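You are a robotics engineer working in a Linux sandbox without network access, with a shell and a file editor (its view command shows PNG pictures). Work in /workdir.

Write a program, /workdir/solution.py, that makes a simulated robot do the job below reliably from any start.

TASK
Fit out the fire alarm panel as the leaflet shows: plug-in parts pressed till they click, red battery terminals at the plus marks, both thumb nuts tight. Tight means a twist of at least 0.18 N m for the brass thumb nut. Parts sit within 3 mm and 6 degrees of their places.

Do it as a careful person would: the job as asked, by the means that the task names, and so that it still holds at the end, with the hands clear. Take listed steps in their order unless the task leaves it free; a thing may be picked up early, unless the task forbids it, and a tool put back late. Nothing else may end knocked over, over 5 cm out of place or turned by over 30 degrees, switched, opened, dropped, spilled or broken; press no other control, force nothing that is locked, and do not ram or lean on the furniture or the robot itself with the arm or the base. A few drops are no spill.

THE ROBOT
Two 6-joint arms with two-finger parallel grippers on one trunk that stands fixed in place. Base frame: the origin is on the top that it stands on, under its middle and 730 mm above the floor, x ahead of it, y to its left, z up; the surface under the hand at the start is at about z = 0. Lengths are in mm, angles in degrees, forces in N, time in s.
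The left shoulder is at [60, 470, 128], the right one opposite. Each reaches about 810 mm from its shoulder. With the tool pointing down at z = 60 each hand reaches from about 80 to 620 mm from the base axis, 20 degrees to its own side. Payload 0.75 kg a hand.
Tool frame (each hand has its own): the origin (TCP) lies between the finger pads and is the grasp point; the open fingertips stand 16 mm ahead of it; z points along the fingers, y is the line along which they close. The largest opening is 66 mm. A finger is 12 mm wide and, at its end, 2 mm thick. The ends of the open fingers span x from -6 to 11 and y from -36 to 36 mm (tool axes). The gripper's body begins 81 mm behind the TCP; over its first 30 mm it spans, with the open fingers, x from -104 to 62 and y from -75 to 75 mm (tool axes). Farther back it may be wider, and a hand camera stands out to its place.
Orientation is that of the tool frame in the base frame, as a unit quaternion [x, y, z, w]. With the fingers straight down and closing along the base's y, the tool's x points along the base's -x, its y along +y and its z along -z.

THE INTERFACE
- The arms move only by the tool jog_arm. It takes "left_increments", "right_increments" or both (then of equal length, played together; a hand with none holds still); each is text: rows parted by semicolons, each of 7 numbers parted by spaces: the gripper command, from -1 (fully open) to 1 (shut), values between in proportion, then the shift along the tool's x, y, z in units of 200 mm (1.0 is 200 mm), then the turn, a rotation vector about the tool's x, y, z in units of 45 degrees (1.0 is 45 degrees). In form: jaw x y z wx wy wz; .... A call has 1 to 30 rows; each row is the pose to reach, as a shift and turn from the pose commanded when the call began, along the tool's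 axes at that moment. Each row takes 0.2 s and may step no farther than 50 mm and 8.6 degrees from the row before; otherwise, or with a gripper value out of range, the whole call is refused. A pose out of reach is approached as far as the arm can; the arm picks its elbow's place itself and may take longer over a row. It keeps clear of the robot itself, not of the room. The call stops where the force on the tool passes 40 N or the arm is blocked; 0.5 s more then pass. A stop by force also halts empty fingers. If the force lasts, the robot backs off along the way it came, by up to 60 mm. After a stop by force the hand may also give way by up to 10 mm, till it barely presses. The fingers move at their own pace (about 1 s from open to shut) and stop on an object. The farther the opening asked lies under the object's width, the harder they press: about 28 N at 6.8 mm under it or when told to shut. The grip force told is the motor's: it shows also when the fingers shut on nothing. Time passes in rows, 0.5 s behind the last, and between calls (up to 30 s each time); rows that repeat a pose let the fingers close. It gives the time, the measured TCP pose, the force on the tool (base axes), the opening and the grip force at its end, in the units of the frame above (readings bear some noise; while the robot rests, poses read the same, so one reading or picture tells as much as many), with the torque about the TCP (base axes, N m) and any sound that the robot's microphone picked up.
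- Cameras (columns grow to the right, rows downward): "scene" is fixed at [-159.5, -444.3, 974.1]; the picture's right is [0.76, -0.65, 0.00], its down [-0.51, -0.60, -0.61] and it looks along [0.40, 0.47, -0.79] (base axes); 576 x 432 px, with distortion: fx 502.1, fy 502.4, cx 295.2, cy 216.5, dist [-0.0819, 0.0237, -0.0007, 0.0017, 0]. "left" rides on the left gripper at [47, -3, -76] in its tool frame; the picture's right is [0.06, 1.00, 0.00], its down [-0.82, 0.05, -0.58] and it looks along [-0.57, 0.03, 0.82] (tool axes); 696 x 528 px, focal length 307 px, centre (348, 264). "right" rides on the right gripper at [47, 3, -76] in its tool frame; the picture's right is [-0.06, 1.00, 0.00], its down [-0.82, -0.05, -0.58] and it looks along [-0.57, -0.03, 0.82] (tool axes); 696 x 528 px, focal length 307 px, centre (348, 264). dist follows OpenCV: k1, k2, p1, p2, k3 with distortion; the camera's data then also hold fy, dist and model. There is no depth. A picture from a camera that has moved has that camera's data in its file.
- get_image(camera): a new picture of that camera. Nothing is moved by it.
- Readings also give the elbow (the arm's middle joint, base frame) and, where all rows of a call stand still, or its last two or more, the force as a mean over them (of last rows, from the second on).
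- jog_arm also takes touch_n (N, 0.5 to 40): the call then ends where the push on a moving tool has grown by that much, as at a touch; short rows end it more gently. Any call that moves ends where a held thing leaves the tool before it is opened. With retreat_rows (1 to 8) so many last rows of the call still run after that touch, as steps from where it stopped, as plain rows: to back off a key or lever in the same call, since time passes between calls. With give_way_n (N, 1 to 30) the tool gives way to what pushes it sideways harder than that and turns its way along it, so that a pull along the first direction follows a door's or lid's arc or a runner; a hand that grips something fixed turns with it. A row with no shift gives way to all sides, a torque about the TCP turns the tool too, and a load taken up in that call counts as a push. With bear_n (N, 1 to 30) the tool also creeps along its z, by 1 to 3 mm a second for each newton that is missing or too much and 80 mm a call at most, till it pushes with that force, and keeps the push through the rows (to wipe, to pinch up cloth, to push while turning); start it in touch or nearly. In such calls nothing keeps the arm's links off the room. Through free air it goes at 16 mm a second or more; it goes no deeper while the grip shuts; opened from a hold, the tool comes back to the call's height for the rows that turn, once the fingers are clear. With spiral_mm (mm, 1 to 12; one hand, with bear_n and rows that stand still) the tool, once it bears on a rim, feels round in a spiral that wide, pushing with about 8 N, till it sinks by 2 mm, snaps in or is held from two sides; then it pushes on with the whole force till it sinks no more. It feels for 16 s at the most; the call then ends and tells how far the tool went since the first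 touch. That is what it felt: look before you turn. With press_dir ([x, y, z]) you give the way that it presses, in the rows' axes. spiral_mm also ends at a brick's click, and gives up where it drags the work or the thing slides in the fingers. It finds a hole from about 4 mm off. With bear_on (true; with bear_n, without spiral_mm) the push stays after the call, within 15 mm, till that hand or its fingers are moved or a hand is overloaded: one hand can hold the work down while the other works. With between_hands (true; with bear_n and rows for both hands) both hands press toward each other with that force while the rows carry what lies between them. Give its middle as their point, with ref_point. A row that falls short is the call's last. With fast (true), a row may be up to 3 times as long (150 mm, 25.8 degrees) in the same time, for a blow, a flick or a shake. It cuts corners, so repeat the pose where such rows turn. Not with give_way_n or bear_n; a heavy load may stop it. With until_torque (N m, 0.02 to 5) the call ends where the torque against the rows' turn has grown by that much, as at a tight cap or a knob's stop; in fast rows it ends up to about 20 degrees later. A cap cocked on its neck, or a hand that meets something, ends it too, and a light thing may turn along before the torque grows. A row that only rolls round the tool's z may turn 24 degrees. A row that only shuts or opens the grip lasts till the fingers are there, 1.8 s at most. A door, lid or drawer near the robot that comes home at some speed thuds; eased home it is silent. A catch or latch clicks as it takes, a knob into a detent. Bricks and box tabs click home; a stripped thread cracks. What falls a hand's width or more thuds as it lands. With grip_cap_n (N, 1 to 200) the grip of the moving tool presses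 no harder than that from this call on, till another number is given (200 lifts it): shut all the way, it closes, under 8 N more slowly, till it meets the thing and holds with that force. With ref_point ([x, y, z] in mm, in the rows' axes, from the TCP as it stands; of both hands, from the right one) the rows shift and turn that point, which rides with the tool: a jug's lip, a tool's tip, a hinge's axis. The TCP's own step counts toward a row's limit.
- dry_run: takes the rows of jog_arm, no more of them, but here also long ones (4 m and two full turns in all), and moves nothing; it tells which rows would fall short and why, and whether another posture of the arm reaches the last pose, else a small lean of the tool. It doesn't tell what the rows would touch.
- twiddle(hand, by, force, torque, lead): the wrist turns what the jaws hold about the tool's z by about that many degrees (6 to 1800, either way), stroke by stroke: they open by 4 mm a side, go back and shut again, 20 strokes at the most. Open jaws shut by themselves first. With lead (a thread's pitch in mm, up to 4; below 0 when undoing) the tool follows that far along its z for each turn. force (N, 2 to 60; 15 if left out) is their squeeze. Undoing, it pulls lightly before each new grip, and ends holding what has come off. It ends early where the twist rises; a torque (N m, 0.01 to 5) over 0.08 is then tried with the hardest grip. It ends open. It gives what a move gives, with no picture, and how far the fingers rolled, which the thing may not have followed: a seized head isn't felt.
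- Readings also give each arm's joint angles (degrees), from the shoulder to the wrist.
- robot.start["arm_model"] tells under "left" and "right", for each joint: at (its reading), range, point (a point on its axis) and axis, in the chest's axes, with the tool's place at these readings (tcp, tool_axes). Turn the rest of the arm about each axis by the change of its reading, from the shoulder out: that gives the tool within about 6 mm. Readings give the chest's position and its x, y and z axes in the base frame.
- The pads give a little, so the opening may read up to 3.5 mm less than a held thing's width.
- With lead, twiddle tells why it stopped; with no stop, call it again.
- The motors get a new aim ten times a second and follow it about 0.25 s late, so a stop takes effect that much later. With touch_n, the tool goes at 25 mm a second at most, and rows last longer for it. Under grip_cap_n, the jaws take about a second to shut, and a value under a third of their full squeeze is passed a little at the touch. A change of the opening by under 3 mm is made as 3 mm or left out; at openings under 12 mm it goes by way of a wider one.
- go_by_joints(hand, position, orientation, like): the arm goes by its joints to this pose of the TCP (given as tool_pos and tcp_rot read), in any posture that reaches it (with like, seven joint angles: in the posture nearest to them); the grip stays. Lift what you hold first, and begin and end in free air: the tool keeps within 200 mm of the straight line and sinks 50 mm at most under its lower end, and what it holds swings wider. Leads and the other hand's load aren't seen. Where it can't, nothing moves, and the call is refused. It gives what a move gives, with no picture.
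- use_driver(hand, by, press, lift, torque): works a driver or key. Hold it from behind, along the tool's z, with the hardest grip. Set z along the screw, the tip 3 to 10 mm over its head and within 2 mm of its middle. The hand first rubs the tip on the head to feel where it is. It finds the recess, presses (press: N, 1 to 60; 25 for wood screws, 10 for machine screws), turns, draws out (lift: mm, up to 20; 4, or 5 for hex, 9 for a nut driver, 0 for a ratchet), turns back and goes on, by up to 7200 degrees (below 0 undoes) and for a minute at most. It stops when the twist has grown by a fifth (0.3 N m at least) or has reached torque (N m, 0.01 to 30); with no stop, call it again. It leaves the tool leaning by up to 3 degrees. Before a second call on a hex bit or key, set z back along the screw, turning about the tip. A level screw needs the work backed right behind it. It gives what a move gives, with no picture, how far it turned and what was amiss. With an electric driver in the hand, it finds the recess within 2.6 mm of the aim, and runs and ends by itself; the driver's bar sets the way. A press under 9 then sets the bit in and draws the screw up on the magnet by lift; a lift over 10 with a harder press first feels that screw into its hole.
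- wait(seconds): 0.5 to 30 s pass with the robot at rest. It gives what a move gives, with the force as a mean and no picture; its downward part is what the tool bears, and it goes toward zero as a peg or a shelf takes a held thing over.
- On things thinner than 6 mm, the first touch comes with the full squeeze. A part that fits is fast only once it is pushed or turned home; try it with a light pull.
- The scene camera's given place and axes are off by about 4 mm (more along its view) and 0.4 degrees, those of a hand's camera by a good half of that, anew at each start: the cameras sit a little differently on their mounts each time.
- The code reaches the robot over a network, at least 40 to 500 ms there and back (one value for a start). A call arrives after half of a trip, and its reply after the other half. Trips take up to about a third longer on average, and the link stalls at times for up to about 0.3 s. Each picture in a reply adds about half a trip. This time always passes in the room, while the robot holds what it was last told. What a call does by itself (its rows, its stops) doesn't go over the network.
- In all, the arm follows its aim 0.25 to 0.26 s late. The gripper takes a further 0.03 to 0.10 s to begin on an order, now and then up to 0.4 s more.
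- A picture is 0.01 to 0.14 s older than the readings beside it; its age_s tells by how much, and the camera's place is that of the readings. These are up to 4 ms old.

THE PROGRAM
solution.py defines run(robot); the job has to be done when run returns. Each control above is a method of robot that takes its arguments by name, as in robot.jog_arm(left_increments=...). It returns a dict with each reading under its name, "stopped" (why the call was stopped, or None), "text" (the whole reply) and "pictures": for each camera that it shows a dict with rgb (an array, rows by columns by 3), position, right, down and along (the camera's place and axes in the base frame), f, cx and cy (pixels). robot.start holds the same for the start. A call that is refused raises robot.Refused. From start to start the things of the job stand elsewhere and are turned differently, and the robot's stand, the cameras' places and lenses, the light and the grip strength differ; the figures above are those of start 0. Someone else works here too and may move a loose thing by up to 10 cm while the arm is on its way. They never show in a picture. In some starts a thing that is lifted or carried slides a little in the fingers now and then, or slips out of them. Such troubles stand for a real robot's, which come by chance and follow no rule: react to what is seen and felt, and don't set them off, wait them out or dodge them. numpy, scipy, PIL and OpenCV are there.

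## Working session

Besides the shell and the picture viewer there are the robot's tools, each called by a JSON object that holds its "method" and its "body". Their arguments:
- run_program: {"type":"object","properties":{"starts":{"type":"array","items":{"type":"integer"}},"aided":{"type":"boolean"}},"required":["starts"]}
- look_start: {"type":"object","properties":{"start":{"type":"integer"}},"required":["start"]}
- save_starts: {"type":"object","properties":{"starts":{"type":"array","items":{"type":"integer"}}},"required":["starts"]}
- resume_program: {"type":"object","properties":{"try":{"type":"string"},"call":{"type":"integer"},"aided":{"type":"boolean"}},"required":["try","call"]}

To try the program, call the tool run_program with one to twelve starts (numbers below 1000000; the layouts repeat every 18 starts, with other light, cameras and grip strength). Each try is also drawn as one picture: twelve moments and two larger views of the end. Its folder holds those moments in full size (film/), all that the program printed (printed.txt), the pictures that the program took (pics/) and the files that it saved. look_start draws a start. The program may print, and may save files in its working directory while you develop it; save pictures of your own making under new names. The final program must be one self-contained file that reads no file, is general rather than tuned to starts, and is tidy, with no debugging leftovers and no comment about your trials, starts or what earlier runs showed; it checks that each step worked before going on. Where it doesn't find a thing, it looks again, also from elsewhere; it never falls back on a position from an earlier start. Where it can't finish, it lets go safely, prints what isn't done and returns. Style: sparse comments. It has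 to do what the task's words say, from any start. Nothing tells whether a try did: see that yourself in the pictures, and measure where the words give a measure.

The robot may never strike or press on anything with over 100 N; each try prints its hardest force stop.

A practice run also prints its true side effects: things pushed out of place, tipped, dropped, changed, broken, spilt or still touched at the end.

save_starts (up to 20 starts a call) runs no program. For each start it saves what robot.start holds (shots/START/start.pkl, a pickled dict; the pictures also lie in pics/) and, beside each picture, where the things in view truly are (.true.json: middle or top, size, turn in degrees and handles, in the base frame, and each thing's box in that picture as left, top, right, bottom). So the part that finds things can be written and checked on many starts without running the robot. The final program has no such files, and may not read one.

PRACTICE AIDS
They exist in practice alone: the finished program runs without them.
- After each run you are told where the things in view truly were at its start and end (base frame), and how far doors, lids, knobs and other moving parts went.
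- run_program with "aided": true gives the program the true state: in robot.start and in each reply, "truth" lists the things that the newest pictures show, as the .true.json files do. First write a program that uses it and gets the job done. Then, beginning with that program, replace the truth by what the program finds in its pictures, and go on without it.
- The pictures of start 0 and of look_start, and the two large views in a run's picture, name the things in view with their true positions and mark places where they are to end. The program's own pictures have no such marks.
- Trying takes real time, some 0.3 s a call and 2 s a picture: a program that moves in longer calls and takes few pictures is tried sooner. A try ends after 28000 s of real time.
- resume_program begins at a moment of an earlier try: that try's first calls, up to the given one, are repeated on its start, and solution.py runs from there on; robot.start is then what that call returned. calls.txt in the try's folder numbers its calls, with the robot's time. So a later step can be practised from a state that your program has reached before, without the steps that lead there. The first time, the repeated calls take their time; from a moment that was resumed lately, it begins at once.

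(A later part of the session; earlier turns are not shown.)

{"method": "run_program", "body": {"starts": [0,1,2,3,4,5,7,8,9,10,11,12]}}

```text
start 0: the program ran to its end; ended at 873 s after 420 calls; force stops 0; side effects: none; picture: runs/012_start0/film.png
truly, at the start (base frame, mm): standby battery middle [426.0, -213.0, 29.0], turned -86.0 degrees; standby battery middle [438.0, -320.0, 29.0], turned 113.0 degrees; red clamp bar middle [335.0, -273.0, 5.0], turned -78.0 degrees; red zone module middle [250.0, 251.0, 9.0], turned -86.0 degrees; green terminal plug middle [123.0, 151.0, 8.0], turned -147.0 degrees; yellow zone module middle [202.0, 421.0, 9.0], turned 10.0 degrees; green terminal plug middle [225.0, 95.0, 8.0], turned 14.0 degrees; green zone module middle [424.0, 292.0, 9.0], turned 109.0 degrees; green terminal plug middle [182.0, 168.0, 8.0], turned 94.0 degrees; blue zone module middle [361.0, 490.0, 9.0], turned 147.0 degrees; green terminal plug middle [201.0, 49.0, 8.0], turned -13.0 degrees; purple fuse middle [553.0, 421.0, 6.0], turned 35.0 degrees; orange fuse middle [492.0, 272.0, 6.0], turned -148.0 degrees; brown fuse middle [333.0, 308.0, 6.0], turned 118.0 degrees; white relay middle [288.0, 320.0, 11.0], turned 90.0 degrees; white relay middle [582.0, 315.0, 11.0], turned -14.0 degrees
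truly, at the end (base frame, mm): standby battery middle [426.0, -213.0, 29.0], turned -86.0 degrees; standby battery middle [438.0, -320.0, 29.0], turned 113.0 degrees; red clamp bar middle [335.0, -273.0, 5.0], turned -78.0 degrees; red zone module middle [250.0, 251.0, 9.0], turned -86.0 degrees; green terminal plug middle [123.0, 151.0, 8.0], turned -147.0 degrees; yellow zone module middle [202.0, 421.0, 9.0], turned 10.0 degrees; green terminal plug middle [388.0, 62.0, 21.0], turned -90.0 degrees; green zone module middle [424.0, 292.0, 9.0], turned 109.0 degrees; green terminal plug middle [182.0, 168.0, 8.0], turned 94.0 degrees; blue zone module middle [361.0, 490.0, 9.0], turned 147.0 degrees; green terminal plug middle [201.0, 49.0, 8.0], turned -13.0 degrees; purple fuse middle [553.0, 421.0, 6.0], turned 35.0 degrees; orange fuse middle [332.0, 152.0, 26.0], turned 90.0 degrees; brown fuse middle [332.0, 124.0, 26.0], turned 90.0 degrees; white relay middle [332.0, 37.0, 29.0], turned 89.0 degrees; white relay middle [582.0, 315.0, 11.0], turned -14.0 degrees

start 1: the program ran to its end; ended at 962 s after 484 calls; force stops 0; side effects: none; picture: runs/012_start1/film.png
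truly, at the start (base frame, mm): standby battery middle [441.0, -256.0, 29.0], turned 136.0 degrees; standby battery middle [270.0, -269.0, 29.0], turned 30.0 degrees; red clamp bar middle [355.0, -316.0, 5.0], turned 99.0 degrees; red zone module middle [506.0, 342.0, 9.0], turned 133.0 degrees; green terminal plug middle [258.0, 201.0, 8.0], turned -83.0 degrees; yellow zone module middle [438.0, 247.0, 9.0], turned -121.0 degrees; green terminal plug middle [251.0, 75.0, 8.0], turned -121.0 degrees; green zone module middle [179.0, 335.0, 9.0], turned -172.0 degrees; green terminal plug middle [160.0, 11.0, 8.0], turned -175.0 degrees; blue zone module middle [186.0, 181.0, 9.0], turned -57.0 degrees; green terminal plug middle [209.0, -56.0, 8.0], turned 30.0 degrees; purple fuse middle [122.0, 262.0, 6.0], turned 135.0 degrees; orange fuse middle [275.0, 334.0, 6.0], turned 114.0 degrees; brown fuse middle [259.0, 397.0, 6.0], turned 9.0 degrees; white relay middle [533.0, 270.0, 11.0], turned 35.0 degrees; white relay middle [322.0, 227.0, 11.0], turned -36.0 degrees
truly, at the end (base frame, mm): standby battery middle [441.0, -256.0, 29.0], turned 136.0 degrees; standby battery middle [270.0, -269.0, 29.0], turned 30.0 degrees; red clamp bar middle [355.0, -316.0, 5.0], turned 99.0 degrees; green terminal plug middle [244.0, 263.0, 11.0], turned -41.0 degrees; green terminal plug middle [388.0, 12.0, 21.0], turned 90.0 degrees; green zone module middle [179.0, 335.0, 9.0], turned -172.0 degrees; green terminal plug middle [160.0, 11.0, 8.0], turned -175.0 degrees; blue zone module middle [186.0, 181.0, 9.0], turned -57.0 degrees; green terminal plug middle [209.0, -56.0, 8.0], turned 30.0 degrees; purple fuse middle [122.0, 262.0, 6.0], turned 135.0 degrees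; orange fuse middle [332.0, 102.0, 26.0], turned 90.0 degrees; brown fuse middle [332.0, 74.0, 26.0], turned 90.0 degrees; white relay middle [533.0, 270.0, 11.0], turned 35.0 degrees; white relay middle [322.0, 227.0, 11.0], turned -36.0 degrees; black buzzer middle [487.0, 182.0, 11.0], turned -36.0 degrees; clear fuse cover middle [105.0, -148.0, 15.0], turned 109.0 degrees

start 2: the program ran to its end; ended at 898 s after 559 calls; force stops 0; side effects: none; picture: runs/012_start2/film.png
truly, at the start (base frame, mm): standby battery middle [448.0, -240.0, 29.0], turned -176.0 degrees; standby battery middle [545.0, -307.0, 29.0], turned 49.0 degrees; red clamp bar middle [378.0, -338.0, 5.0], turned 85.0 degrees; red zone module middle [158.0, 26.0, 9.0], turned -82.0 degrees; green terminal plug middle [242.0, 144.0, 11.0], turned -105.0 degrees; yellow zone module middle [222.0, 207.0, 9.0], turned -112.0 degrees; green terminal plug middle [223.0, 50.0, 8.0], turned 140.0 degrees; green zone module middle [498.0, 363.0, 9.0], turned 0.0 degrees; green terminal plug middle [212.0, -35.0, 8.0], turned 175.0 degrees; blue zone module middle [240.0, 388.0, 9.0], turned -36.0 degrees; green terminal plug middle [230.0, -84.0, 8.0], turned 120.0 degrees; purple fuse middle [331.0, 259.0, 6.0], turned 69.0 degrees; orange fuse middle [416.0, 256.0, 6.0], turned -173.0 degrees; brown fuse middle [384.0, 363.0, 6.0], turned -105.0 degrees; white relay middle [480.0, 281.0, 11.0], turned 85.0 degrees; white relay middle [183.0, 311.0, 11.0], turned 94.0 degrees
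truly, at the end (base frame, mm): standby battery middle [448.0, -240.0, 29.0], turned -176.0 degrees; standby battery middle [545.0, -307.0, 29.0], turned 49.0 degrees; red clamp bar middle [378.0, -338.0, 5.0], turned 85.0 degrees; red zone module middle [158.0, 26.0, 9.0], turned -82.0 degrees; green terminal plug middle [242.0, 144.0, 11.0], turned -105.0 degrees; yellow zone module middle [222.0, 207.0, 9.0], turned -112.0 degrees; green terminal plug middle [223.0, 50.0, 8.0], turned 140.0 degrees; green zone module middle [498.0, 363.0, 9.0], turned 0.0 degrees; green terminal plug middle [212.0, -35.0, 8.0], turned 175.0 degrees; blue zone module middle [240.0, 388.0, 9.0], turned -36.0 degrees; green terminal plug middle [230.0, -84.0, 8.0], turned 120.0 degrees; purple fuse middle [332.0, 130.0, 26.0], turned 89.0 degrees; orange fuse middle [332.0, 102.0, 26.0], turned -90.0 degrees; brown fuse middle [332.0, 74.0, 26.0], turned 90.0 degrees; white relay middle [332.0, -13.0, 28.0], turned 90.0 degrees; white relay middle [183.0, 311.0, 11.0], turned 94.0 degrees

start 3: the program ran to its end; ended at 1075 s after 625 calls; force stops 0; side effects: none; picture: runs/012_start3/film.png
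truly, at the start (base frame, mm): standby battery middle [406.0, -231.0, 29.0], turned -134.0 degrees; standby battery middle [537.0, -284.0, 29.0], turned -154.0 degrees; red clamp bar middle [214.0, -263.0, 5.0], turned -86.0 degrees; red zone module middle [399.0, 232.0, 9.0], turned -146.0 degrees; green terminal plug middle [129.0, 191.0, 8.0], turned -15.0 degrees; yellow zone module middle [484.0, 274.0, 9.0], turned -149.0 degrees; green terminal plug middle [219.0, 29.0, 8.0], turned 145.0 degrees; green zone module middle [397.0, 449.0, 9.0], turned 161.0 degrees; green terminal plug middle [263.0, 31.0, 8.0], turned -146.0 degrees; blue zone module middle [211.0, 232.0, 9.0], turned -65.0 degrees; green terminal plug middle [203.0, -79.0, 8.0], turned -95.0 degrees; purple fuse middle [574.0, 344.0, 6.0], turned 37.0 degrees; orange fuse middle [462.0, 347.0, 6.0], turned 132.0 degrees; brown fuse middle [296.0, 363.0, 6.0], turned -61.0 degrees; white relay middle [318.0, 293.0, 11.0], turned -165.0 degrees; white relay middle [204.0, 315.0, 11.0], turned -84.0 degrees
truly, at the end (base frame, mm): standby battery middle [406.0, -231.0, 29.0], turned -134.0 degrees; standby battery middle [537.0, -284.0, 29.0], turned -154.0 degrees; red clamp bar middle [214.0, -263.0, 5.0], turned -86.0 degrees; red zone module middle [399.0, 232.0, 9.0], turned -146.0 degrees; green terminal plug middle [129.0, 191.0, 8.0], turned -15.0 degrees; yellow zone module middle [484.0, 274.0, 9.0], turned -149.0 degrees; green terminal plug middle [219.0, 29.0, 8.0], turned 145.0 degrees; green zone module middle [397.0, 449.0, 9.0], turned 161.0 degrees; green terminal plug middle [263.0, 31.0, 8.0], turned -146.0 degrees; blue zone module middle [445.0, 12.0, 30.0], turned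 90.0 degrees; green terminal plug middle [203.0, -79.0, 8.0], turned -95.0 degrees; purple fuse middle [574.0, 344.0, 6.0], turned 37.0 degrees; orange fuse middle [462.0, 347.0, 6.0], turned 132.0 degrees; white relay middle [332.0, -13.0, 28.0], turned -90.0 degrees; white relay middle [204.0, 315.0, 11.0], turned -84.0 degrees; black buzzer middle [402.0, -20.0, 23.0], turned -28.0 degrees

start 4: the program ran to its end; ended at 1259 s after 710 calls; force stops 0; side effects: none; picture: runs/012_start4/film.png
truly, at the start (base frame, mm): standby battery middle [418.0, -212.0, 29.0], turned -60.0 degrees; standby battery middle [405.0, -281.0, 29.0], turned -84.0 degrees; red clamp bar middle [321.0, -277.0, 5.0], turned -89.0 degrees; red zone module middle [330.0, 350.0, 9.0], turned -140.0 degrees; green terminal plug middle [129.0, 42.0, 8.0], turned 6.0 degrees; yellow zone module middle [213.0, 441.0, 9.0], turned 135.0 degrees; green terminal plug middle [79.0, 45.0, 8.0], turned 95.0 degrees; green zone module middle [230.0, 218.0, 9.0], turned 121.0 degrees; green terminal plug middle [233.0, 150.0, 8.0], turned -164.0 degrees; blue zone module middle [426.0, 339.0, 9.0], turned -3.0 degrees; green terminal plug middle [153.0, -32.0, 8.0], turned 3.0 degrees; purple fuse middle [329.0, 272.0, 6.0], turned -29.0 degrees; orange fuse middle [257.0, 316.0, 6.0], turned -127.0 degrees; white relay middle [454.0, 249.0, 11.0], turned 111.0 degrees; white relay middle [250.0, -22.0, 11.0], turned -128.0 degrees; black buzzer middle [392.0, 250.0, 11.0], turned -135.0 degrees
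truly, at the end (base frame, mm): standby battery middle [418.0, -212.0, 29.0], turned -60.0 degrees; standby battery middle [405.0, -281.0, 29.0], turned -84.0 degrees; red clamp bar middle [321.0, -277.0, 5.0], turned -89.0 degrees; red zone module middle [330.0, 350.0, 9.0], turned -140.0 degrees; green terminal plug middle [129.0, 42.0, 8.0], turned 6.0 degrees; yellow zone module middle [213.0, 441.0, 9.0], turned 135.0 degrees; green terminal plug middle [79.0, 45.0, 8.0], turned 95.0 degrees; green zone module middle [445.0, 52.0, 30.0], turned 90.0 degrees; green terminal plug middle [233.0, 150.0, 8.0], turned -164.0 degrees; blue zone module middle [445.0, 12.0, 30.0], turned 90.0 degrees; green terminal plug middle [153.0, -32.0, 8.0], turned 3.0 degrees; purple fuse middle [329.0, 272.0, 6.0], turned -29.0 degrees; orange fuse middle [257.0, 316.0, 6.0], turned -127.0 degrees; brown fuse middle [490.0, 384.0, 6.0], turned 141.0 degrees; white relay middle [332.0, 28.0, 29.0], turned -90.0 degrees; white relay middle [332.0, -13.0, 29.0], turned 90.0 degrees

start 5: the program ran to its end; ended at 973 s after 486 calls; force stops 0; side effects: none; picture: runs/012_start5/film.png
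truly, at the start (base frame, mm): standby battery middle [393.0, -219.0, 29.0], turned -88.0 degrees; standby battery middle [373.0, -315.0, 29.0], turned 141.0 degrees; red clamp bar middle [562.0, -330.0, 5.0], turned 8.0 degrees; red zone module middle [185.0, 348.0, 9.0], turned -83.0 degrees; green terminal plug middle [259.0, 132.0, 8.0], turned -9.0 degrees; yellow zone module middle [410.0, 258.0, 9.0], turned 172.0 degrees; green terminal plug middle [210.0, 104.0, 8.0], turned -8.0 degrees; green zone module middle [294.0, 255.0, 9.0], turned -93.0 degrees; green terminal plug middle [245.0, -122.0, 8.0], turned -14.0 degrees; blue zone module middle [98.0, 94.0, 9.0], turned 99.0 degrees; green terminal plug middle [173.0, -4.0, 8.0], turned 140.0 degrees; purple fuse middle [381.0, 384.0, 6.0], turned 37.0 degrees; orange fuse middle [103.0, 252.0, 6.0], turned 107.0 degrees; brown fuse middle [517.0, 258.0, 6.0], turned -146.0 degrees; white relay middle [457.0, 333.0, 11.0], turned -103.0 degrees; white relay middle [513.0, -75.0, 11.0], turned 98.0 degrees
truly, at the end (base frame, mm): standby battery middle [393.0, -219.0, 29.0], turned -88.0 degrees; standby battery middle [373.0, -315.0, 29.0], turned 141.0 degrees; red clamp bar middle [562.0, -330.0, 5.0], turned 8.0 degrees; red zone module middle [445.0, 132.0, 30.0], turned -90.0 degrees; green terminal plug middle [259.0, 132.0, 8.0], turned -9.0 degrees; yellow zone module middle [445.0, 92.0, 30.0], turned 89.0 degrees; green terminal plug middle [151.0, 104.0, 8.0], turned -9.0 degrees; green zone module middle [445.0, 52.0, 30.0], turned -91.0 degrees; green terminal plug middle [245.0, -122.0, 8.0], turned -14.0 degrees; blue zone module middle [445.0, 12.0, 31.0], turned 89.0 degrees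; green terminal plug middle [173.0, -4.0, 8.0], turned 140.0 degrees; purple fuse middle [381.0, 384.0, 6.0], turned 37.0 degrees; orange fuse middle [103.0, 252.0, 6.0], turned 107.0 degrees; white relay middle [457.0, 333.0, 11.0], turned -103.0 degrees; white relay middle [513.0, -75.0, 11.0], turned 98.0 degrees; black buzzer middle [290.0, 350.0, 11.0], turned 132.0 degrees

start 7: the program ran to its end; ended at 1097 s after 641 calls; force stops 0; side effects: none; picture: runs/012_start7/film.png
truly, at the start (base frame, mm): standby battery middle [345.0, -257.0, 29.0], turned -174.0 degrees; standby battery middle [509.0, -326.0, 29.0], turned -92.0 degrees; red clamp bar middle [278.0, -286.0, 5.0], turned -103.0 degrees; red zone module middle [379.0, 279.0, 9.0], turned 69.0 degrees; green terminal plug middle [182.0, 60.0, 8.0], turned -103.0 degrees; yellow zone module middle [533.0, 244.0, 9.0], turned -166.0 degrees; green terminal plug middle [256.0, 91.0, 8.0], turned 8.0 degrees; green zone module middle [397.0, 409.0, 9.0], turned 171.0 degrees; green terminal plug middle [175.0, -54.0, 8.0], turned -88.0 degrees; blue zone module middle [183.0, 221.0, 9.0], turned 37.0 degrees; green terminal plug middle [276.0, -55.0, 11.0], turned -92.0 degrees; purple fuse middle [313.0, 193.0, 6.0], turned 6.0 degrees; orange fuse middle [118.0, 153.0, 6.0], turned 65.0 degrees; brown fuse middle [525.0, 362.0, 6.0], turned 142.0 degrees; white relay middle [126.0, 101.0, 11.0], turned 7.0 degrees; white relay middle [186.0, 112.0, 11.0], turned -77.0 degrees
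truly, at the end (base frame, mm): standby battery middle [345.0, -257.0, 29.0], turned -174.0 degrees; standby battery middle [509.0, -326.0, 29.0], turned -92.0 degrees; red clamp bar middle [278.0, -286.0, 5.0], turned -103.0 degrees; red zone module middle [445.0, 132.0, 30.0], turned 90.0 degrees; green terminal plug middle [182.0, 60.0, 8.0], turned -103.0 degrees; yellow zone module middle [445.0, 92.0, 31.0], turned 90.0 degrees; green terminal plug middle [256.0, 91.0, 8.0], turned 8.0 degrees; green zone module middle [397.0, 409.0, 9.0], turned 171.0 degrees; green terminal plug middle [175.0, -54.0, 8.0], turned -88.0 degrees; blue zone module middle [183.0, 221.0, 9.0], turned 37.0 degrees; green terminal plug middle [388.0, 132.0, 21.0], turned -91.0 degrees; purple fuse middle [332.0, 130.0, 26.0], turned 90.0 degrees; orange fuse middle [118.0, 153.0, 6.0], turned 65.0 degrees; brown fuse middle [525.0, 362.0, 6.0], turned 142.0 degrees; white relay middle [126.0, 101.0, 11.0], turned 7.0 degrees; white relay middle [186.0, 112.0, 11.0], turned -77.0 degrees

start 8: the program ran to its end; ended at 998 s after 515 calls; force stops 0; side effects: none; picture: runs/012_start8/film.png
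truly, at the start (base frame, mm): standby battery middle [411.0, -268.0, 29.0], turned 26.0 degrees; standby battery middle [306.0, -355.0, 29.0], turned 6.0 degrees; red clamp bar middle [112.0, -175.0, 5.0], turned 67.0 degrees; red zone module middle [398.0, 315.0, 9.0], turned 105.0 degrees; green terminal plug middle [203.0, 127.0, 8.0], turned -2.0 degrees; yellow zone module middle [443.0, 225.0, 9.0], turned 88.0 degrees; green terminal plug middle [216.0, 42.0, 8.0], turned -94.0 degrees; green zone module middle [558.0, 288.0, 9.0], turned -171.0 degrees; green terminal plug middle [161.0, 107.0, 8.0], turned -107.0 degrees; blue zone module middle [231.0, 190.0, 9.0], turned -7.0 degrees; green terminal plug middle [152.0, -57.0, 8.0], turned -164.0 degrees; purple fuse middle [232.0, -55.0, 6.0], turned 43.0 degrees; orange fuse middle [351.0, 431.0, 6.0], turned -106.0 degrees; brown fuse middle [204.0, 366.0, 6.0], turned -102.0 degrees; white relay middle [484.0, 315.0, 11.0], turned -123.0 degrees; white relay middle [205.0, 310.0, 11.0], turned 3.0 degrees
truly, at the end (base frame, mm): standby battery middle [411.0, -268.0, 29.0], turned 26.0 degrees; standby battery middle [306.0, -355.0, 29.0], turned 6.0 degrees; red clamp bar middle [112.0, -175.0, 5.0], turned 67.0 degrees; green terminal plug middle [203.0, 127.0, 8.0], turned -2.0 degrees; yellow zone module middle [443.0, 225.0, 9.0], turned 88.0 degrees; green terminal plug middle [388.0, 92.0, 21.0], turned -90.0 degrees; green zone module middle [558.0, 288.0, 9.0], turned -171.0 degrees; green terminal plug middle [161.0, 107.0, 8.0], turned -107.0 degrees; blue zone module middle [231.0, 190.0, 9.0], turned -7.0 degrees; green terminal plug middle [152.0, -57.0, 8.0], turned -164.0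 degrees; purple fuse middle [232.0, -55.0, 6.0], turned 43.0 degrees; orange fuse middle [332.0, 102.0, 26.0], turned -90.0 degrees; brown fuse middle [204.0, 366.0, 6.0], turned -102.0 degrees; white relay middle [484.0, 315.0, 11.0], turned -123.0 degrees; white relay middle [198.0, 289.0, 18.0], turned 30.0 degrees; black buzzer middle [383.0, -23.0, 22.0], turned 99.0 degrees

start 9: the program ran to its end; ended at 1088 s after 492 calls; force stops 0; side effects: none; picture: runs/012_start9/film.png
truly, at the start (base frame, mm): standby battery middle [305.0, -285.0, 29.0], turned -176.0 degrees; standby battery middle [469.0, -235.0, 29.0], turned -30.0 degrees; red clamp bar middle [196.0, -290.0, 5.0], turned -25.0 degrees; red zone module middle [262.0, 354.0, 9.0], turned -41.0 degrees; green terminal plug middle [227.0, 95.0, 8.0], turned -128.0 degrees; yellow zone module middle [617.0, 412.0, 9.0], turned 136.0 degrees; green terminal plug middle [258.0, -16.0, 8.0], turned -131.0 degrees; green zone module middle [258.0, 210.0, 9.0], turned -103.0 degrees; green terminal plug middle [228.0, -89.0, 8.0], turned -171.0 degrees; blue zone module middle [62.0, 204.0, 9.0], turned -138.0 degrees; green terminal plug middle [176.0, 37.0, 8.0], turned 26.0 degrees; purple fuse middle [436.0, 196.0, 6.0], turned 93.0 degrees; orange fuse middle [473.0, 451.0, 6.0], turned -90.0 degrees; brown fuse middle [152.0, 82.0, 6.0], turned 14.0 degrees; white relay middle [112.0, 131.0, 11.0], turned -93.0 degrees; white relay middle [450.0, 248.0, 11.0], turned -142.0 degrees
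truly, at the end (base frame, mm): standby battery middle [389.0, -125.0, 33.0], turned -90.0 degrees; standby battery middle [390.0, -81.0, 33.0], turned -90.0 degrees; red clamp bar middle [391.0, -101.0, 61.0], turned 90.0 degrees; red zone module middle [262.0, 354.0, 9.0], turned -41.0 degrees; green terminal plug middle [227.0, 95.0, 8.0], turned -128.0 degrees; yellow zone module middle [617.0, 412.0, 9.0], turned 136.0 degrees; green terminal plug middle [258.0, -16.0, 8.0], turned -131.0 degrees; green zone module middle [258.0, 210.0, 9.0], turned -103.0 degrees; green terminal plug middle [228.0, -89.0, 8.0], turned -171.0 degrees; blue zone module middle [62.0, 204.0, 9.0], turned -138.0 degrees; green terminal plug middle [176.0, 37.0, 8.0], turned 26.0 degrees; purple fuse middle [436.0, 196.0, 6.0], turned 93.0 degrees; orange fuse middle [473.0, 451.0, 6.0], turned -90.0 degrees; brown fuse middle [152.0, 82.0, 6.0], turned 14.0 degrees; white relay middle [112.0, 131.0, 11.0], turned -93.0 degrees; white relay middle [450.0, 248.0, 11.0], turned -142.0 degrees

start 10: the program ran to its end; ended at 845 s after 299 calls; force stops 0; side effects: none; picture: runs/012_start10/film.png
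truly, at the start (base frame, mm): standby battery middle [392.0, -234.0, 29.0], turned -133.0 degrees; standby battery middle [372.0, -346.0, 29.0], turned -32.0 degrees; red clamp bar middle [276.0, -305.0, 5.0], turned 59.0 degrees; red zone module middle [553.0, 209.0, 9.0], turned -34.0 degrees; green terminal plug middle [261.0, 191.0, 8.0], turned 156.0 degrees; yellow zone module middle [240.0, 248.0, 9.0], turned -173.0 degrees; green terminal plug middle [258.0, 75.0, 8.0], turned 58.0 degrees; green zone module middle [153.0, 322.0, 9.0], turned -52.0 degrees; green terminal plug middle [248.0, -89.0, 8.0], turned 98.0 degrees; blue zone module middle [442.0, 408.0, 9.0], turned 99.0 degrees; green terminal plug middle [226.0, -13.0, 8.0], turned -34.0 degrees; purple fuse middle [349.0, 316.0, 6.0], turned 140.0 degrees; orange fuse middle [490.0, 272.0, 6.0], turned 175.0 degrees; brown fuse middle [144.0, 167.0, 6.0], turned 163.0 degrees; white relay middle [97.0, 85.0, 11.0], turned -175.0 degrees; white relay middle [393.0, 251.0, 11.0], turned 89.0 degrees
truly, at the end (base frame, mm): standby battery middle [389.0, -80.0, 33.0], turned -90.0 degrees; standby battery middle [391.0, -126.0, 33.0], turned -90.0 degrees; red clamp bar middle [391.0, -102.0, 61.0], turned 90.0 degrees; red zone module middle [553.0, 209.0, 9.0], turned -34.0 degrees; green terminal plug middle [261.0, 191.0, 8.0], turned 156.0 degrees; yellow zone module middle [240.0, 248.0, 9.0], turned -173.0 degrees; green terminal plug middle [258.0, 75.0, 8.0], turned 58.0 degrees; green zone module middle [153.0, 322.0, 9.0], turned -52.0 degrees; green terminal plug middle [248.0, -89.0, 8.0], turned 98.0 degrees; blue zone module middle [442.0, 408.0, 9.0], turned 99.0 degrees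; green terminal plug middle [226.0, -13.0, 8.0], turned -34.0 degrees; purple fuse middle [349.0, 316.0, 6.0], turned 140.0 degrees; orange fuse middle [490.0, 272.0, 6.0], turned 175.0 degrees; brown fuse middle [144.0, 167.0, 6.0], turned 163.0 degrees; white relay middle [97.0, 85.0, 11.0], turned -175.0 degrees; white relay middle [393.0, 251.0, 11.0], turned 89.0 degrees

start 11: the program ran to its end; ended at 958 s after 303 calls; force stops 0; side effects: none; picture: runs/012_start11/film.png
truly, at the start (base frame, mm): standby battery middle [364.0, -213.0, 29.0], turned -86.0 degrees; standby battery middle [486.0, -274.0, 29.0], turned -124.0 degrees; red clamp bar middle [218.0, -252.0, 5.0], turned -2.0 degrees; red zone module middle [438.0, 290.0, 9.0], turned 19.0 degrees; green terminal plug middle [140.0, 129.0, 8.0], turned 49.0 degrees; yellow zone module middle [241.0, 199.0, 9.0], turned -83.0 degrees; green terminal plug middle [219.0, 77.0, 8.0], turned 87.0 degrees; green zone module middle [344.0, 453.0, 9.0], turned -164.0 degrees; green terminal plug middle [253.0, -21.0, 8.0], turned -141.0 degrees; blue zone module middle [325.0, 217.0, 9.0], turned -102.0 degrees; green terminal plug middle [132.0, -60.0, 8.0], turned 102.0 degrees; purple fuse middle [176.0, 78.0, 6.0], turned 100.0 degrees; orange fuse middle [462.0, 215.0, 6.0], turned 65.0 degrees; brown fuse middle [257.0, 262.0, 6.0], turned -88.0 degrees; white relay middle [586.0, 342.0, 11.0], turned 60.0 degrees; white relay middle [342.0, 339.0, 11.0], turned 105.0 degrees
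truly, at the end (base frame, mm): standby battery middle [390.0, -80.0, 33.0], turned -90.0 degrees; standby battery middle [390.0, -125.0, 33.0], turned -90.0 degrees; red clamp bar middle [390.0, -102.0, 61.0], turned 91.0 degrees; red zone module middle [438.0, 290.0, 9.0], turned 19.0 degrees; green terminal plug middle [140.0, 129.0, 8.0], turned 49.0 degrees; yellow zone module middle [241.0, 199.0, 9.0], turned -83.0 degrees; green terminal plug middle [219.0, 77.0, 8.0], turned 87.0 degrees; green zone module middle [344.0, 453.0, 9.0], turned -164.0 degrees; green terminal plug middle [253.0, -21.0, 8.0], turned -141.0 degrees; blue zone module middle [325.0, 217.0, 9.0], turned -102.0 degrees; green terminal plug middle [132.0, -60.0, 8.0], turned 102.0 degrees; purple fuse middle [176.0, 78.0, 6.0], turned 100.0 degrees; orange fuse middle [462.0, 215.0, 6.0], turned 65.0 degrees; brown fuse middle [257.0, 262.0, 6.0], turned -88.0 degrees; white relay middle [586.0, 342.0, 11.0], turned 60.0 degrees; white relay middle [342.0, 339.0, 11.0], turned 105.0 degrees

start 12: the program ran to its end; ended at 917 s after 343 calls; force stops 0; side effects: none; picture: runs/012_start12/film.png
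truly, at the start (base frame, mm): standby battery middle [272.0, -230.0, 29.0], turned -135.0 degrees; standby battery middle [442.0, -232.0, 29.0], turned -45.0 degrees; red clamp bar middle [559.0, -315.0, 5.0], turned 31.0 degrees; red zone module middle [186.0, 282.0, 9.0], turned -50.0 degrees; green terminal plug middle [216.0, 134.0, 8.0], turned -36.0 degrees; yellow zone module middle [425.0, 254.0, 9.0], turned -66.0 degrees; green terminal plug middle [263.0, 37.0, 8.0], turned 80.0 degrees; green zone module middle [562.0, 254.0, 9.0], turned -144.0 degrees; green terminal plug middle [182.0, 80.0, 8.0], turned -33.0 degrees; blue zone module middle [512.0, 331.0, 9.0], turned 25.0 degrees; green terminal plug middle [175.0, -66.0, 8.0], turned -177.0 degrees; purple fuse middle [431.0, 352.0, 6.0], turned 135.0 degrees; orange fuse middle [162.0, -13.0, 6.0], turned 41.0 degrees; brown fuse middle [162.0, 388.0, 6.0], turned 66.0 degrees; white relay middle [283.0, 344.0, 11.0], turned 144.0 degrees; white relay middle [266.0, 213.0, 11.0], turned 126.0 degrees
truly, at the end (base frame, mm): standby battery middle [389.0, -125.0, 33.0], turned -90.0 degrees; standby battery middle [389.0, -79.0, 33.0], turned -90.0 degrees; red clamp bar middle [389.0, -103.0, 62.0], turned 90.0 degrees; red zone module middle [186.0, 282.0, 9.0], turned -50.0 degrees; green terminal plug middle [216.0, 134.0, 8.0], turned -36.0 degrees; yellow zone module middle [425.0, 254.0, 9.0], turned -66.0 degrees; green terminal plug middle [263.0, 37.0, 8.0], turned 80.0 degrees; green zone module middle [562.0, 254.0, 9.0], turned -144.0 degrees; green terminal plug middle [182.0, 80.0, 8.0], turned -33.0 degrees; blue zone module middle [512.0, 331.0, 9.0], turned 25.0 degrees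; green terminal plug middle [175.0, -66.0, 8.0], turned -177.0 degrees; purple fuse middle [431.0, 352.0, 6.0], turned 135.0 degrees; orange fuse middle [162.0, -13.0, 6.0], turned 41.0 degrees; brown fuse middle [162.0, 388.0, 6.0], turned 66.0 degrees; white relay middle [283.0, 344.0, 11.0], turned 144.0 degrees; white relay middle [266.0, 213.0, 11.0], turned 126.0 degrees
```

```bash
cd /workdir; ls; wc -l src/*.py dev/main_lab.py; ls runs | tail -20
```

```text
__pycache__
dev
pics
runs
shots
solution.py
src
start0
  129 src/00_geometry.py
  138 src/10_things.py
  230 src/20_edges.py
  154 src/25_detect.py
   30 src/27_held.py
  302 src/30_arm.py
  150 src/40_world.py
  219 src/50_plan.py
  110 src/60_setup.py
  175 src/70_job.py
  125 dev/main_lab.py
 1762 total
009_start0
010_start0
011_start1
011_start2
011_start3
011_start4
011_start5
011_start6
012_start0
012_start1
012_start10
012_start11
012_start12
012_start2
012_start3
012_start4
012_start5
012_start7
012_start8
012_start9
```

```bash
cd /workdir; cat src/00_geometry.py src/10_things.py
```

```text
"""Fits out the fire alarm panel. Lengths in mm, angles in degrees, poses as 4x4 matrices."""
import collections
import copy
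import itertools
import os, pickle  # DBG

import cv2
import numpy as np
from scipy.spatial.transform import Rotation

np.set_printoptions(suppress=True, linewidth=200, precision=2)  # DBG
DBG = dict(file=None, pics=[], time=0.0, calls=0)  # DBG
def log(*a):  # DBG
    if DBG['file']: print('%.0f/%d' % (DBG['time'], DBG['calls']), *a, file=DBG['file'], flush=True)  # DBG


class Trouble(Exception):
    """A step went wrong and has to be tried again."""


# ---------------------------------------------------------------- geometry

def pose(axes=np.eye(3), place=(0, 0, 0)):
    T = np.eye(4)
    T[:3, :3], T[:3, 3] = axes, place
    return T


def shift(x=0.0, y=0.0, z=0.0):
    return pose(place=(x, y, z))


def turn(axis, angle):
    i, j = {'x': (1, 2), 'y': (2, 0), 'z': (0, 1)}[axis]
    T = np.eye(4)
    T[i, i] = T[j, j] = np.cos(np.radians(angle))
    T[j, i] = np.sin(np.radians(angle))
    T[i, j] = -T[j, i]
    return T


def inv(T):
    return pose(T[:3, :3].T, -T[:3, :3].T @ T[:3, 3])


def carry(T, points):
    return np.asarray(points, float) @ T[:3, :3].T + T[:3, 3]


def nudge(T, twist):
    """Shifts a pose and turns it about its own origin, both in the outer axes."""
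    return pose(Rotation.from_rotvec(twist[3:], degrees=True).as_matrix() @ T[:3, :3], T[:3, 3] + twist[:3])


def offset(A, B):
    """The twist that nudges B into A."""
    return np.r_[A[:3, 3] - B[:3, 3], Rotation.from_matrix(A[:3, :3] @ B[:3, :3].T).as_rotvec(degrees=True)]


def size(v):
    return float(np.linalg.norm(v))


def unit(v):
    return v / (np.linalg.norm(v, axis=-1, keepdims=True) + 1e-12)


def heading(v):
    return float(np.degrees(np.arctan2(v[1], v[0])))


def wrap(angle, period=360):
    return (angle + period / 2) % period - period / 2


DOWN = turn('y', 180)


def pointing(place, yaw=0.0, lean=0.0):
    """A tool pose, fingers down; the camera faces along yaw, and lean swings the fingers that way."""
    return shift(*place) @ turn('z', yaw) @ turn('y', -lean) @ DOWN


def rectangle(x, y, a, b):
    return np.array([x, y]) + np.array([[-a, -b], [a, -b], [a, b], [-a, b]]) / 2


def circle(x, y, diameter, sides=16):
    a = np.arange(sides) * 2 * np.pi / sides
    return np.array([x, y]) + np.c_[np.cos(a), np.sin(a)] * diameter / 2


class Solid:
    """A convex body between two rings of corners."""

    def __init__(self, low, high, colour):
        self.low, self.high, self.colour = low, high, colour
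        self.corners = np.r_[low, high]
        cap = np.cross(high[1] - high[0], high[2] - high[1])
        normals = unit(np.r_[np.cross(np.roll(low, -1, 0) - low, high - low), [cap, cap]])
        anchors = np.r_[low, high[:1], low[:1]]
        self.normals = normals * np.sign(((anchors - self.corners.mean(0)) * normals).sum(1))[:, None]
        self.levels = (self.normals * anchors).sum(1)
        self.edges = np.stack([np.r_[high, low, low], np.r_[np.roll(high, -1, 0), np.roll(low, -1, 0), high]], 1)

    def moved(self, T):
        return Solid(carry(T, self.low), carry(T, self.high), self.colour)

    def depth(self, points):
        """How far points lie inside (negative outside)."""
        return (self.levels - points @ self.normals.T).min(-1)


def prism(outline, z0, z1, colour=(0, 0, 0)):
    ones = np.ones(len(outline))
    return Solid(np.c_[outline, z0 * ones], np.c_[outline, z1 * ones], colour)


def frame(x, y, a, b, wall, z0, z1, colour):
    sides = [rectangle(x + s * (a + wall) / 2, y, wall, b + 2 * wall) for s in (-1, 1)]
    sides += [rectangle(x, y + s * (b + wall) / 2, a, wall) for s in (-1, 1)]
    return [prism(side, z0, z1, colour) for side in sides]


def ring(x, y, inner, outer, z0, z1, colour, sides=12):
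    a, b = circle(x, y, inner, sides), circle(x, y, outer, sides)
    return [prism(np.array([a[i - 1], b[i - 1], b[i], a[i]]), z0, z1, colour) for i in range(sides)]


# ---------------------------------------------------------------- the panel and the hand
# The work frame is the panel's: origin on the table under its middle, x toward the plus marks, z up.

TABLE = np.array([130.0, 130.0, 130.0])
BLACK, CLEAR = (30, 30, 30), (108, 115, 122)
FLOOR_TOP, BOARD_TOP, BLOCK_TOP, RIM_TOP, STUD_TOP = 4.1, 9.8, 15.3, 21.8, 74.0
SOCKET_DEPTH, FOOT, BATTERY_TOP, BAR_THICKNESS = 5.5, 6.25, 52.0, 9.7
ZONES = {'blue': (12, (50, 82, 149)), 'green': (52, (52, 121, 66)),
         'yellow': (92, (187, 147, 42)), 'red': (132, (159, 50, 47))}
FUSES = {'brown': (74, (106, 68, 49)), 'orange': (102, (187, 92, 40)), 'purple': (130, (92, 58, 134))}
RELAYS, BAYS, STUDS = (28, -13), (-80, -125), (-50, -155)


def panel_solids():
    solids = [prism(rectangle(0, 0, 194, 324), 0, FLOOR_TOP, (150, 145, 130)),
              prism(rectangle(0, 60, 179.6, 187.8), FLOOR_TOP, BOARD_TOP, (45, 90, 55)),
              prism(rectangle(-58, 102, 32.8, 78.6), BOARD_TOP, BLOCK_TOP, (52, 48, 50))]
    solids += frame(0, 0, 193.8, 323.8, 3.1, 0, RIM_TOP, (175, 170, 155))
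    solids += ring(12, -20, 14.5, 21.7, BOARD_TOP, BLOCK_TOP, (180, 180, 175))
    for y, colour in ZONES.values():
        solids += frame(55, y, 43.7, 15.7, 2.4, BOARD_TOP, BLOCK_TOP, colour)
        solids += frame(-2, y, 12.7, 18.7, 2.3, BOARD_TOP, BLOCK_TOP, BLACK)
    for y, colour in FUSES.values():
        solids += frame(-58, y, 20.6, 10.6, 2.4, BLOCK_TOP, BLOCK_TOP + SOCKET_DEPTH, colour)
    for y in RELAYS:
        solids += frame(-58, y, 25.7, 18.7, 2.3, BOARD_TOP, BLOCK_TOP, BLACK)
    for y in BAYS:
        solids += frame(0, y, 98.6, 25.7, 2.8, FLOOR_TOP, BLOCK_TOP, BLACK)
        solids += [prism(rectangle(x, y, 17.7, 17.7), FLOOR_TOP, FLOOR_TOP + 0.1, colour)
                   for x, colour in ((68, (150, 40, 35)), (-68, (40, 40, 40)))]
    return solids


class Kind:
    """A sort of loose part. Its own frame: origin in the middle of its underside, x along it, z up."""

    def __init__(self, name, extent, solids, count=1, light=(0.55, 1.25), sheen=75, tolerance=5, foot=0.0):
        self.name, self.extent, self.count, self.light, self.sheen = name, np.array(extent, float), count, light, sheen
        self.solids, self.foot, self.round = solids, foot, extent[0] == extent[1]
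        self.centre, self.tolerance = np.array([0, 0, extent[2] / 2]), tolerance

    def alike(self, T):
        """The poses that look the same as this one."""
        return [T @ turn('z', a) for a in range(0, 360, 30 if self.round else 360 if self is BATTERY else 180)]

    def resting(self, up):
        """Its pose on the table at the origin when its own direction `up` points upward."""
        R = {(0, 0, 1): np.eye(4), (0, 0, -1): turn('x', 180), (0, 1, 0): turn('x', 90), (0, -1, 0): turn('x', -90),
             (1, 0, 0): turn('y', -90), (-1, 0, 0): turn('y', 90)}[up]
        return shift(z=abs(self.extent @ up) / 2) @ R @ shift(*-self.centre)


def plug_in(name, a, b, h, colour, count=1, dots=(), **look):
    """Edges are rounded off, so a part looks a little smaller than it is."""
    if a == b:
        body, foot = circle(0, 0, a - 0.4, 20), circle(0, 0, 13.8, 20)
    else:
        body, foot = rectangle(0, 0, a - 0.3, b - 0.5), rectangle(0, 0, a - 3.4, b - 3.1)
    solids = [prism(body, FOOT, h - 0.3, colour), prism(foot, 0.1, FOOT, (40, 40, 40))]
    solids += [prism(circle(x, 0, 6.4, 12), h - 0.3, h - 0.1, shade) for x, shade in dots]
    return Kind(name, (a, b, h), solids, count, foot=FOOT, **look)


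PLUG = plug_in('terminal plug', 21, 15, 21, (72, 143, 87), 4, [(x, (135, 135, 138)) for x in (-5, 5)])
FUSE = {name: plug_in(name + ' fuse', 23, 12, 21, colour) for name, (_, colour) in FUSES.items()}
BUZZER = plug_in('buzzer', 22, 22, 26, (42, 42, 42), 1, [(0, (170, 138, 58))], light=(0.4, 1.7), sheen=5)
RELAY = plug_in('relay', 28, 21, 36, (177, 175, 169), 2, light=(0.8, 1.45), sheen=5, tolerance=9)
MODULE = {name: plug_in(name + ' zone module', 46, 18, 40, colour) for name, (_, colour) in ZONES.items()}
COVER = Kind('fuse cover', (84, 38, 31), [prism(rectangle(0, 0, 83.5, 37.5), 0, 30.5, CLEAR)])
BATTERY = Kind('battery', (97, 24, BATTERY_TOP),
               [prism(rectangle(0, 0, 96.4, 23.6), 0, BATTERY_TOP, (82, 82, 86))]
               + [prism(rectangle(x, 0, 16.3, 18), BATTERY_TOP, BATTERY_TOP + 0.2, colour)
                  for x, colour in ((37, (160, 52, 49)), (-37, (45, 45, 45)))], 2, (0.7, 1.35), 5)
BAR = Kind('clamp bar', (123, 18, BAR_THICKNESS),
           [prism(rectangle(0, 0, 122.4, 17.8), 0, 9.5, (156, 54, 51))]
           + [prism(circle(x, 0, 7.2, 12), -0.05, 9.55, (75, 30, 28)) for x in (-52.5, 52.5)])
NUT = Kind('thumb nut', (26, 26, 18),
           [prism(circle(0, 0, 25.9, 20), 5, 17.7, (140, 110, 33)), prism(circle(0, 0, 6.3, 12), 0, 17.75, (40, 30, 15))],
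           2, (0.5, 2.2), tolerance=8)
KINDS = [PLUG, *FUSE.values(), *MODULE.values(), NUT, BAR, RELAY, BATTERY, BUZZER, COVER]

UPRIGHT = (0, 0, 1)

# The job in the leaflet's order: a kind and its place.
SEATS = ([(PLUG, shift(-2, y, BOARD_TOP) @ turn('z', 90)) for y, _ in ZONES.values()]
         + [(FUSE[name], shift(-58, y, BLOCK_TOP)) for name, (y, _) in FUSES.items()]
         + [(BUZZER, shift(12, -20, BOARD_TOP))]
         + [(RELAY, shift(-58, y, BOARD_TOP)) for y in RELAYS[::-1]]
         + [(MODULE[name], shift(55, y, BOARD_TOP)) for name, (y, _) in ZONES.items()]
         + [(COVER, shift(-58, 102, BOARD_TOP) @ turn('z', 90))]
         + [(BATTERY, shift(0, y, FLOOR_TOP)) for y in BAYS]
         + [(BAR, shift(0, np.mean(STUDS), FLOOR_TOP + BATTERY_TOP) @ turn('z', 90))]
         + [(NUT, shift(0, y, FLOOR_TOP + BATTERY_TOP + BAR_THICKNESS)) for y in STUDS])


class Thing:
    def __init__(self, kind, T, quality=1.0, distance=1e3):
        self.kind, self.pose, self.quality, self.distance = kind, T, quality, distance
        self.fitted, self.misses = False, 0

    @property
    def centre(self):
        return carry(self.pose, self.kind.centre)

    @property
    def up(self):
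        axis = int(np.abs(self.pose[2, :3]).argmax())
        return tuple(int(np.sign(self.pose[2, axis])) * (i == axis) for i in range(3))

    def lay(self, T):
        """Takes the pose on the table that is nearest to this one."""
        self.pose = T
        rest = self.kind.resting(self.up)
        self.pose = shift(*self.centre[:2]) @ turn('z', heading((T @ inv(rest))[:3, 0])) @ rest
        return self

    def solids(self):
        return [solid.moved(self.pose) for solid in self.kind.solids]

    def box(self):
        half = self.kind.extent / 2
        return self.pose @ shift(*self.kind.centre), half, half[0] * self.kind.round


# A finger's cross-sections along the tool's z: z, x from, x to, inner face, outer face.
FINGER = [(16, -2.8, 7.4, 0.2, 1.9), (-14, -13.7, 12.6, 3.3, 16.9), (-33, -27, 24, 5, 24), (-52, -26, 24, 7, 25)]
TIP = np.array([2.3, 0.0, 16.0])


def finger_solids(gap, pieces=3):
    solids = []
    for side in (-1, 1):
        rings = [np.array([[x, side * (gap / 2 + y), z] for x, y in ((x0, y0), (x1, y0), (x1, y1), (x0, y1))], float)
                 for z, x0, x1, y0, y1 in FINGER]
        solids += [Solid(rings[i], rings[i + 1], BLACK) for i in range(pieces)]
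    return solids
```

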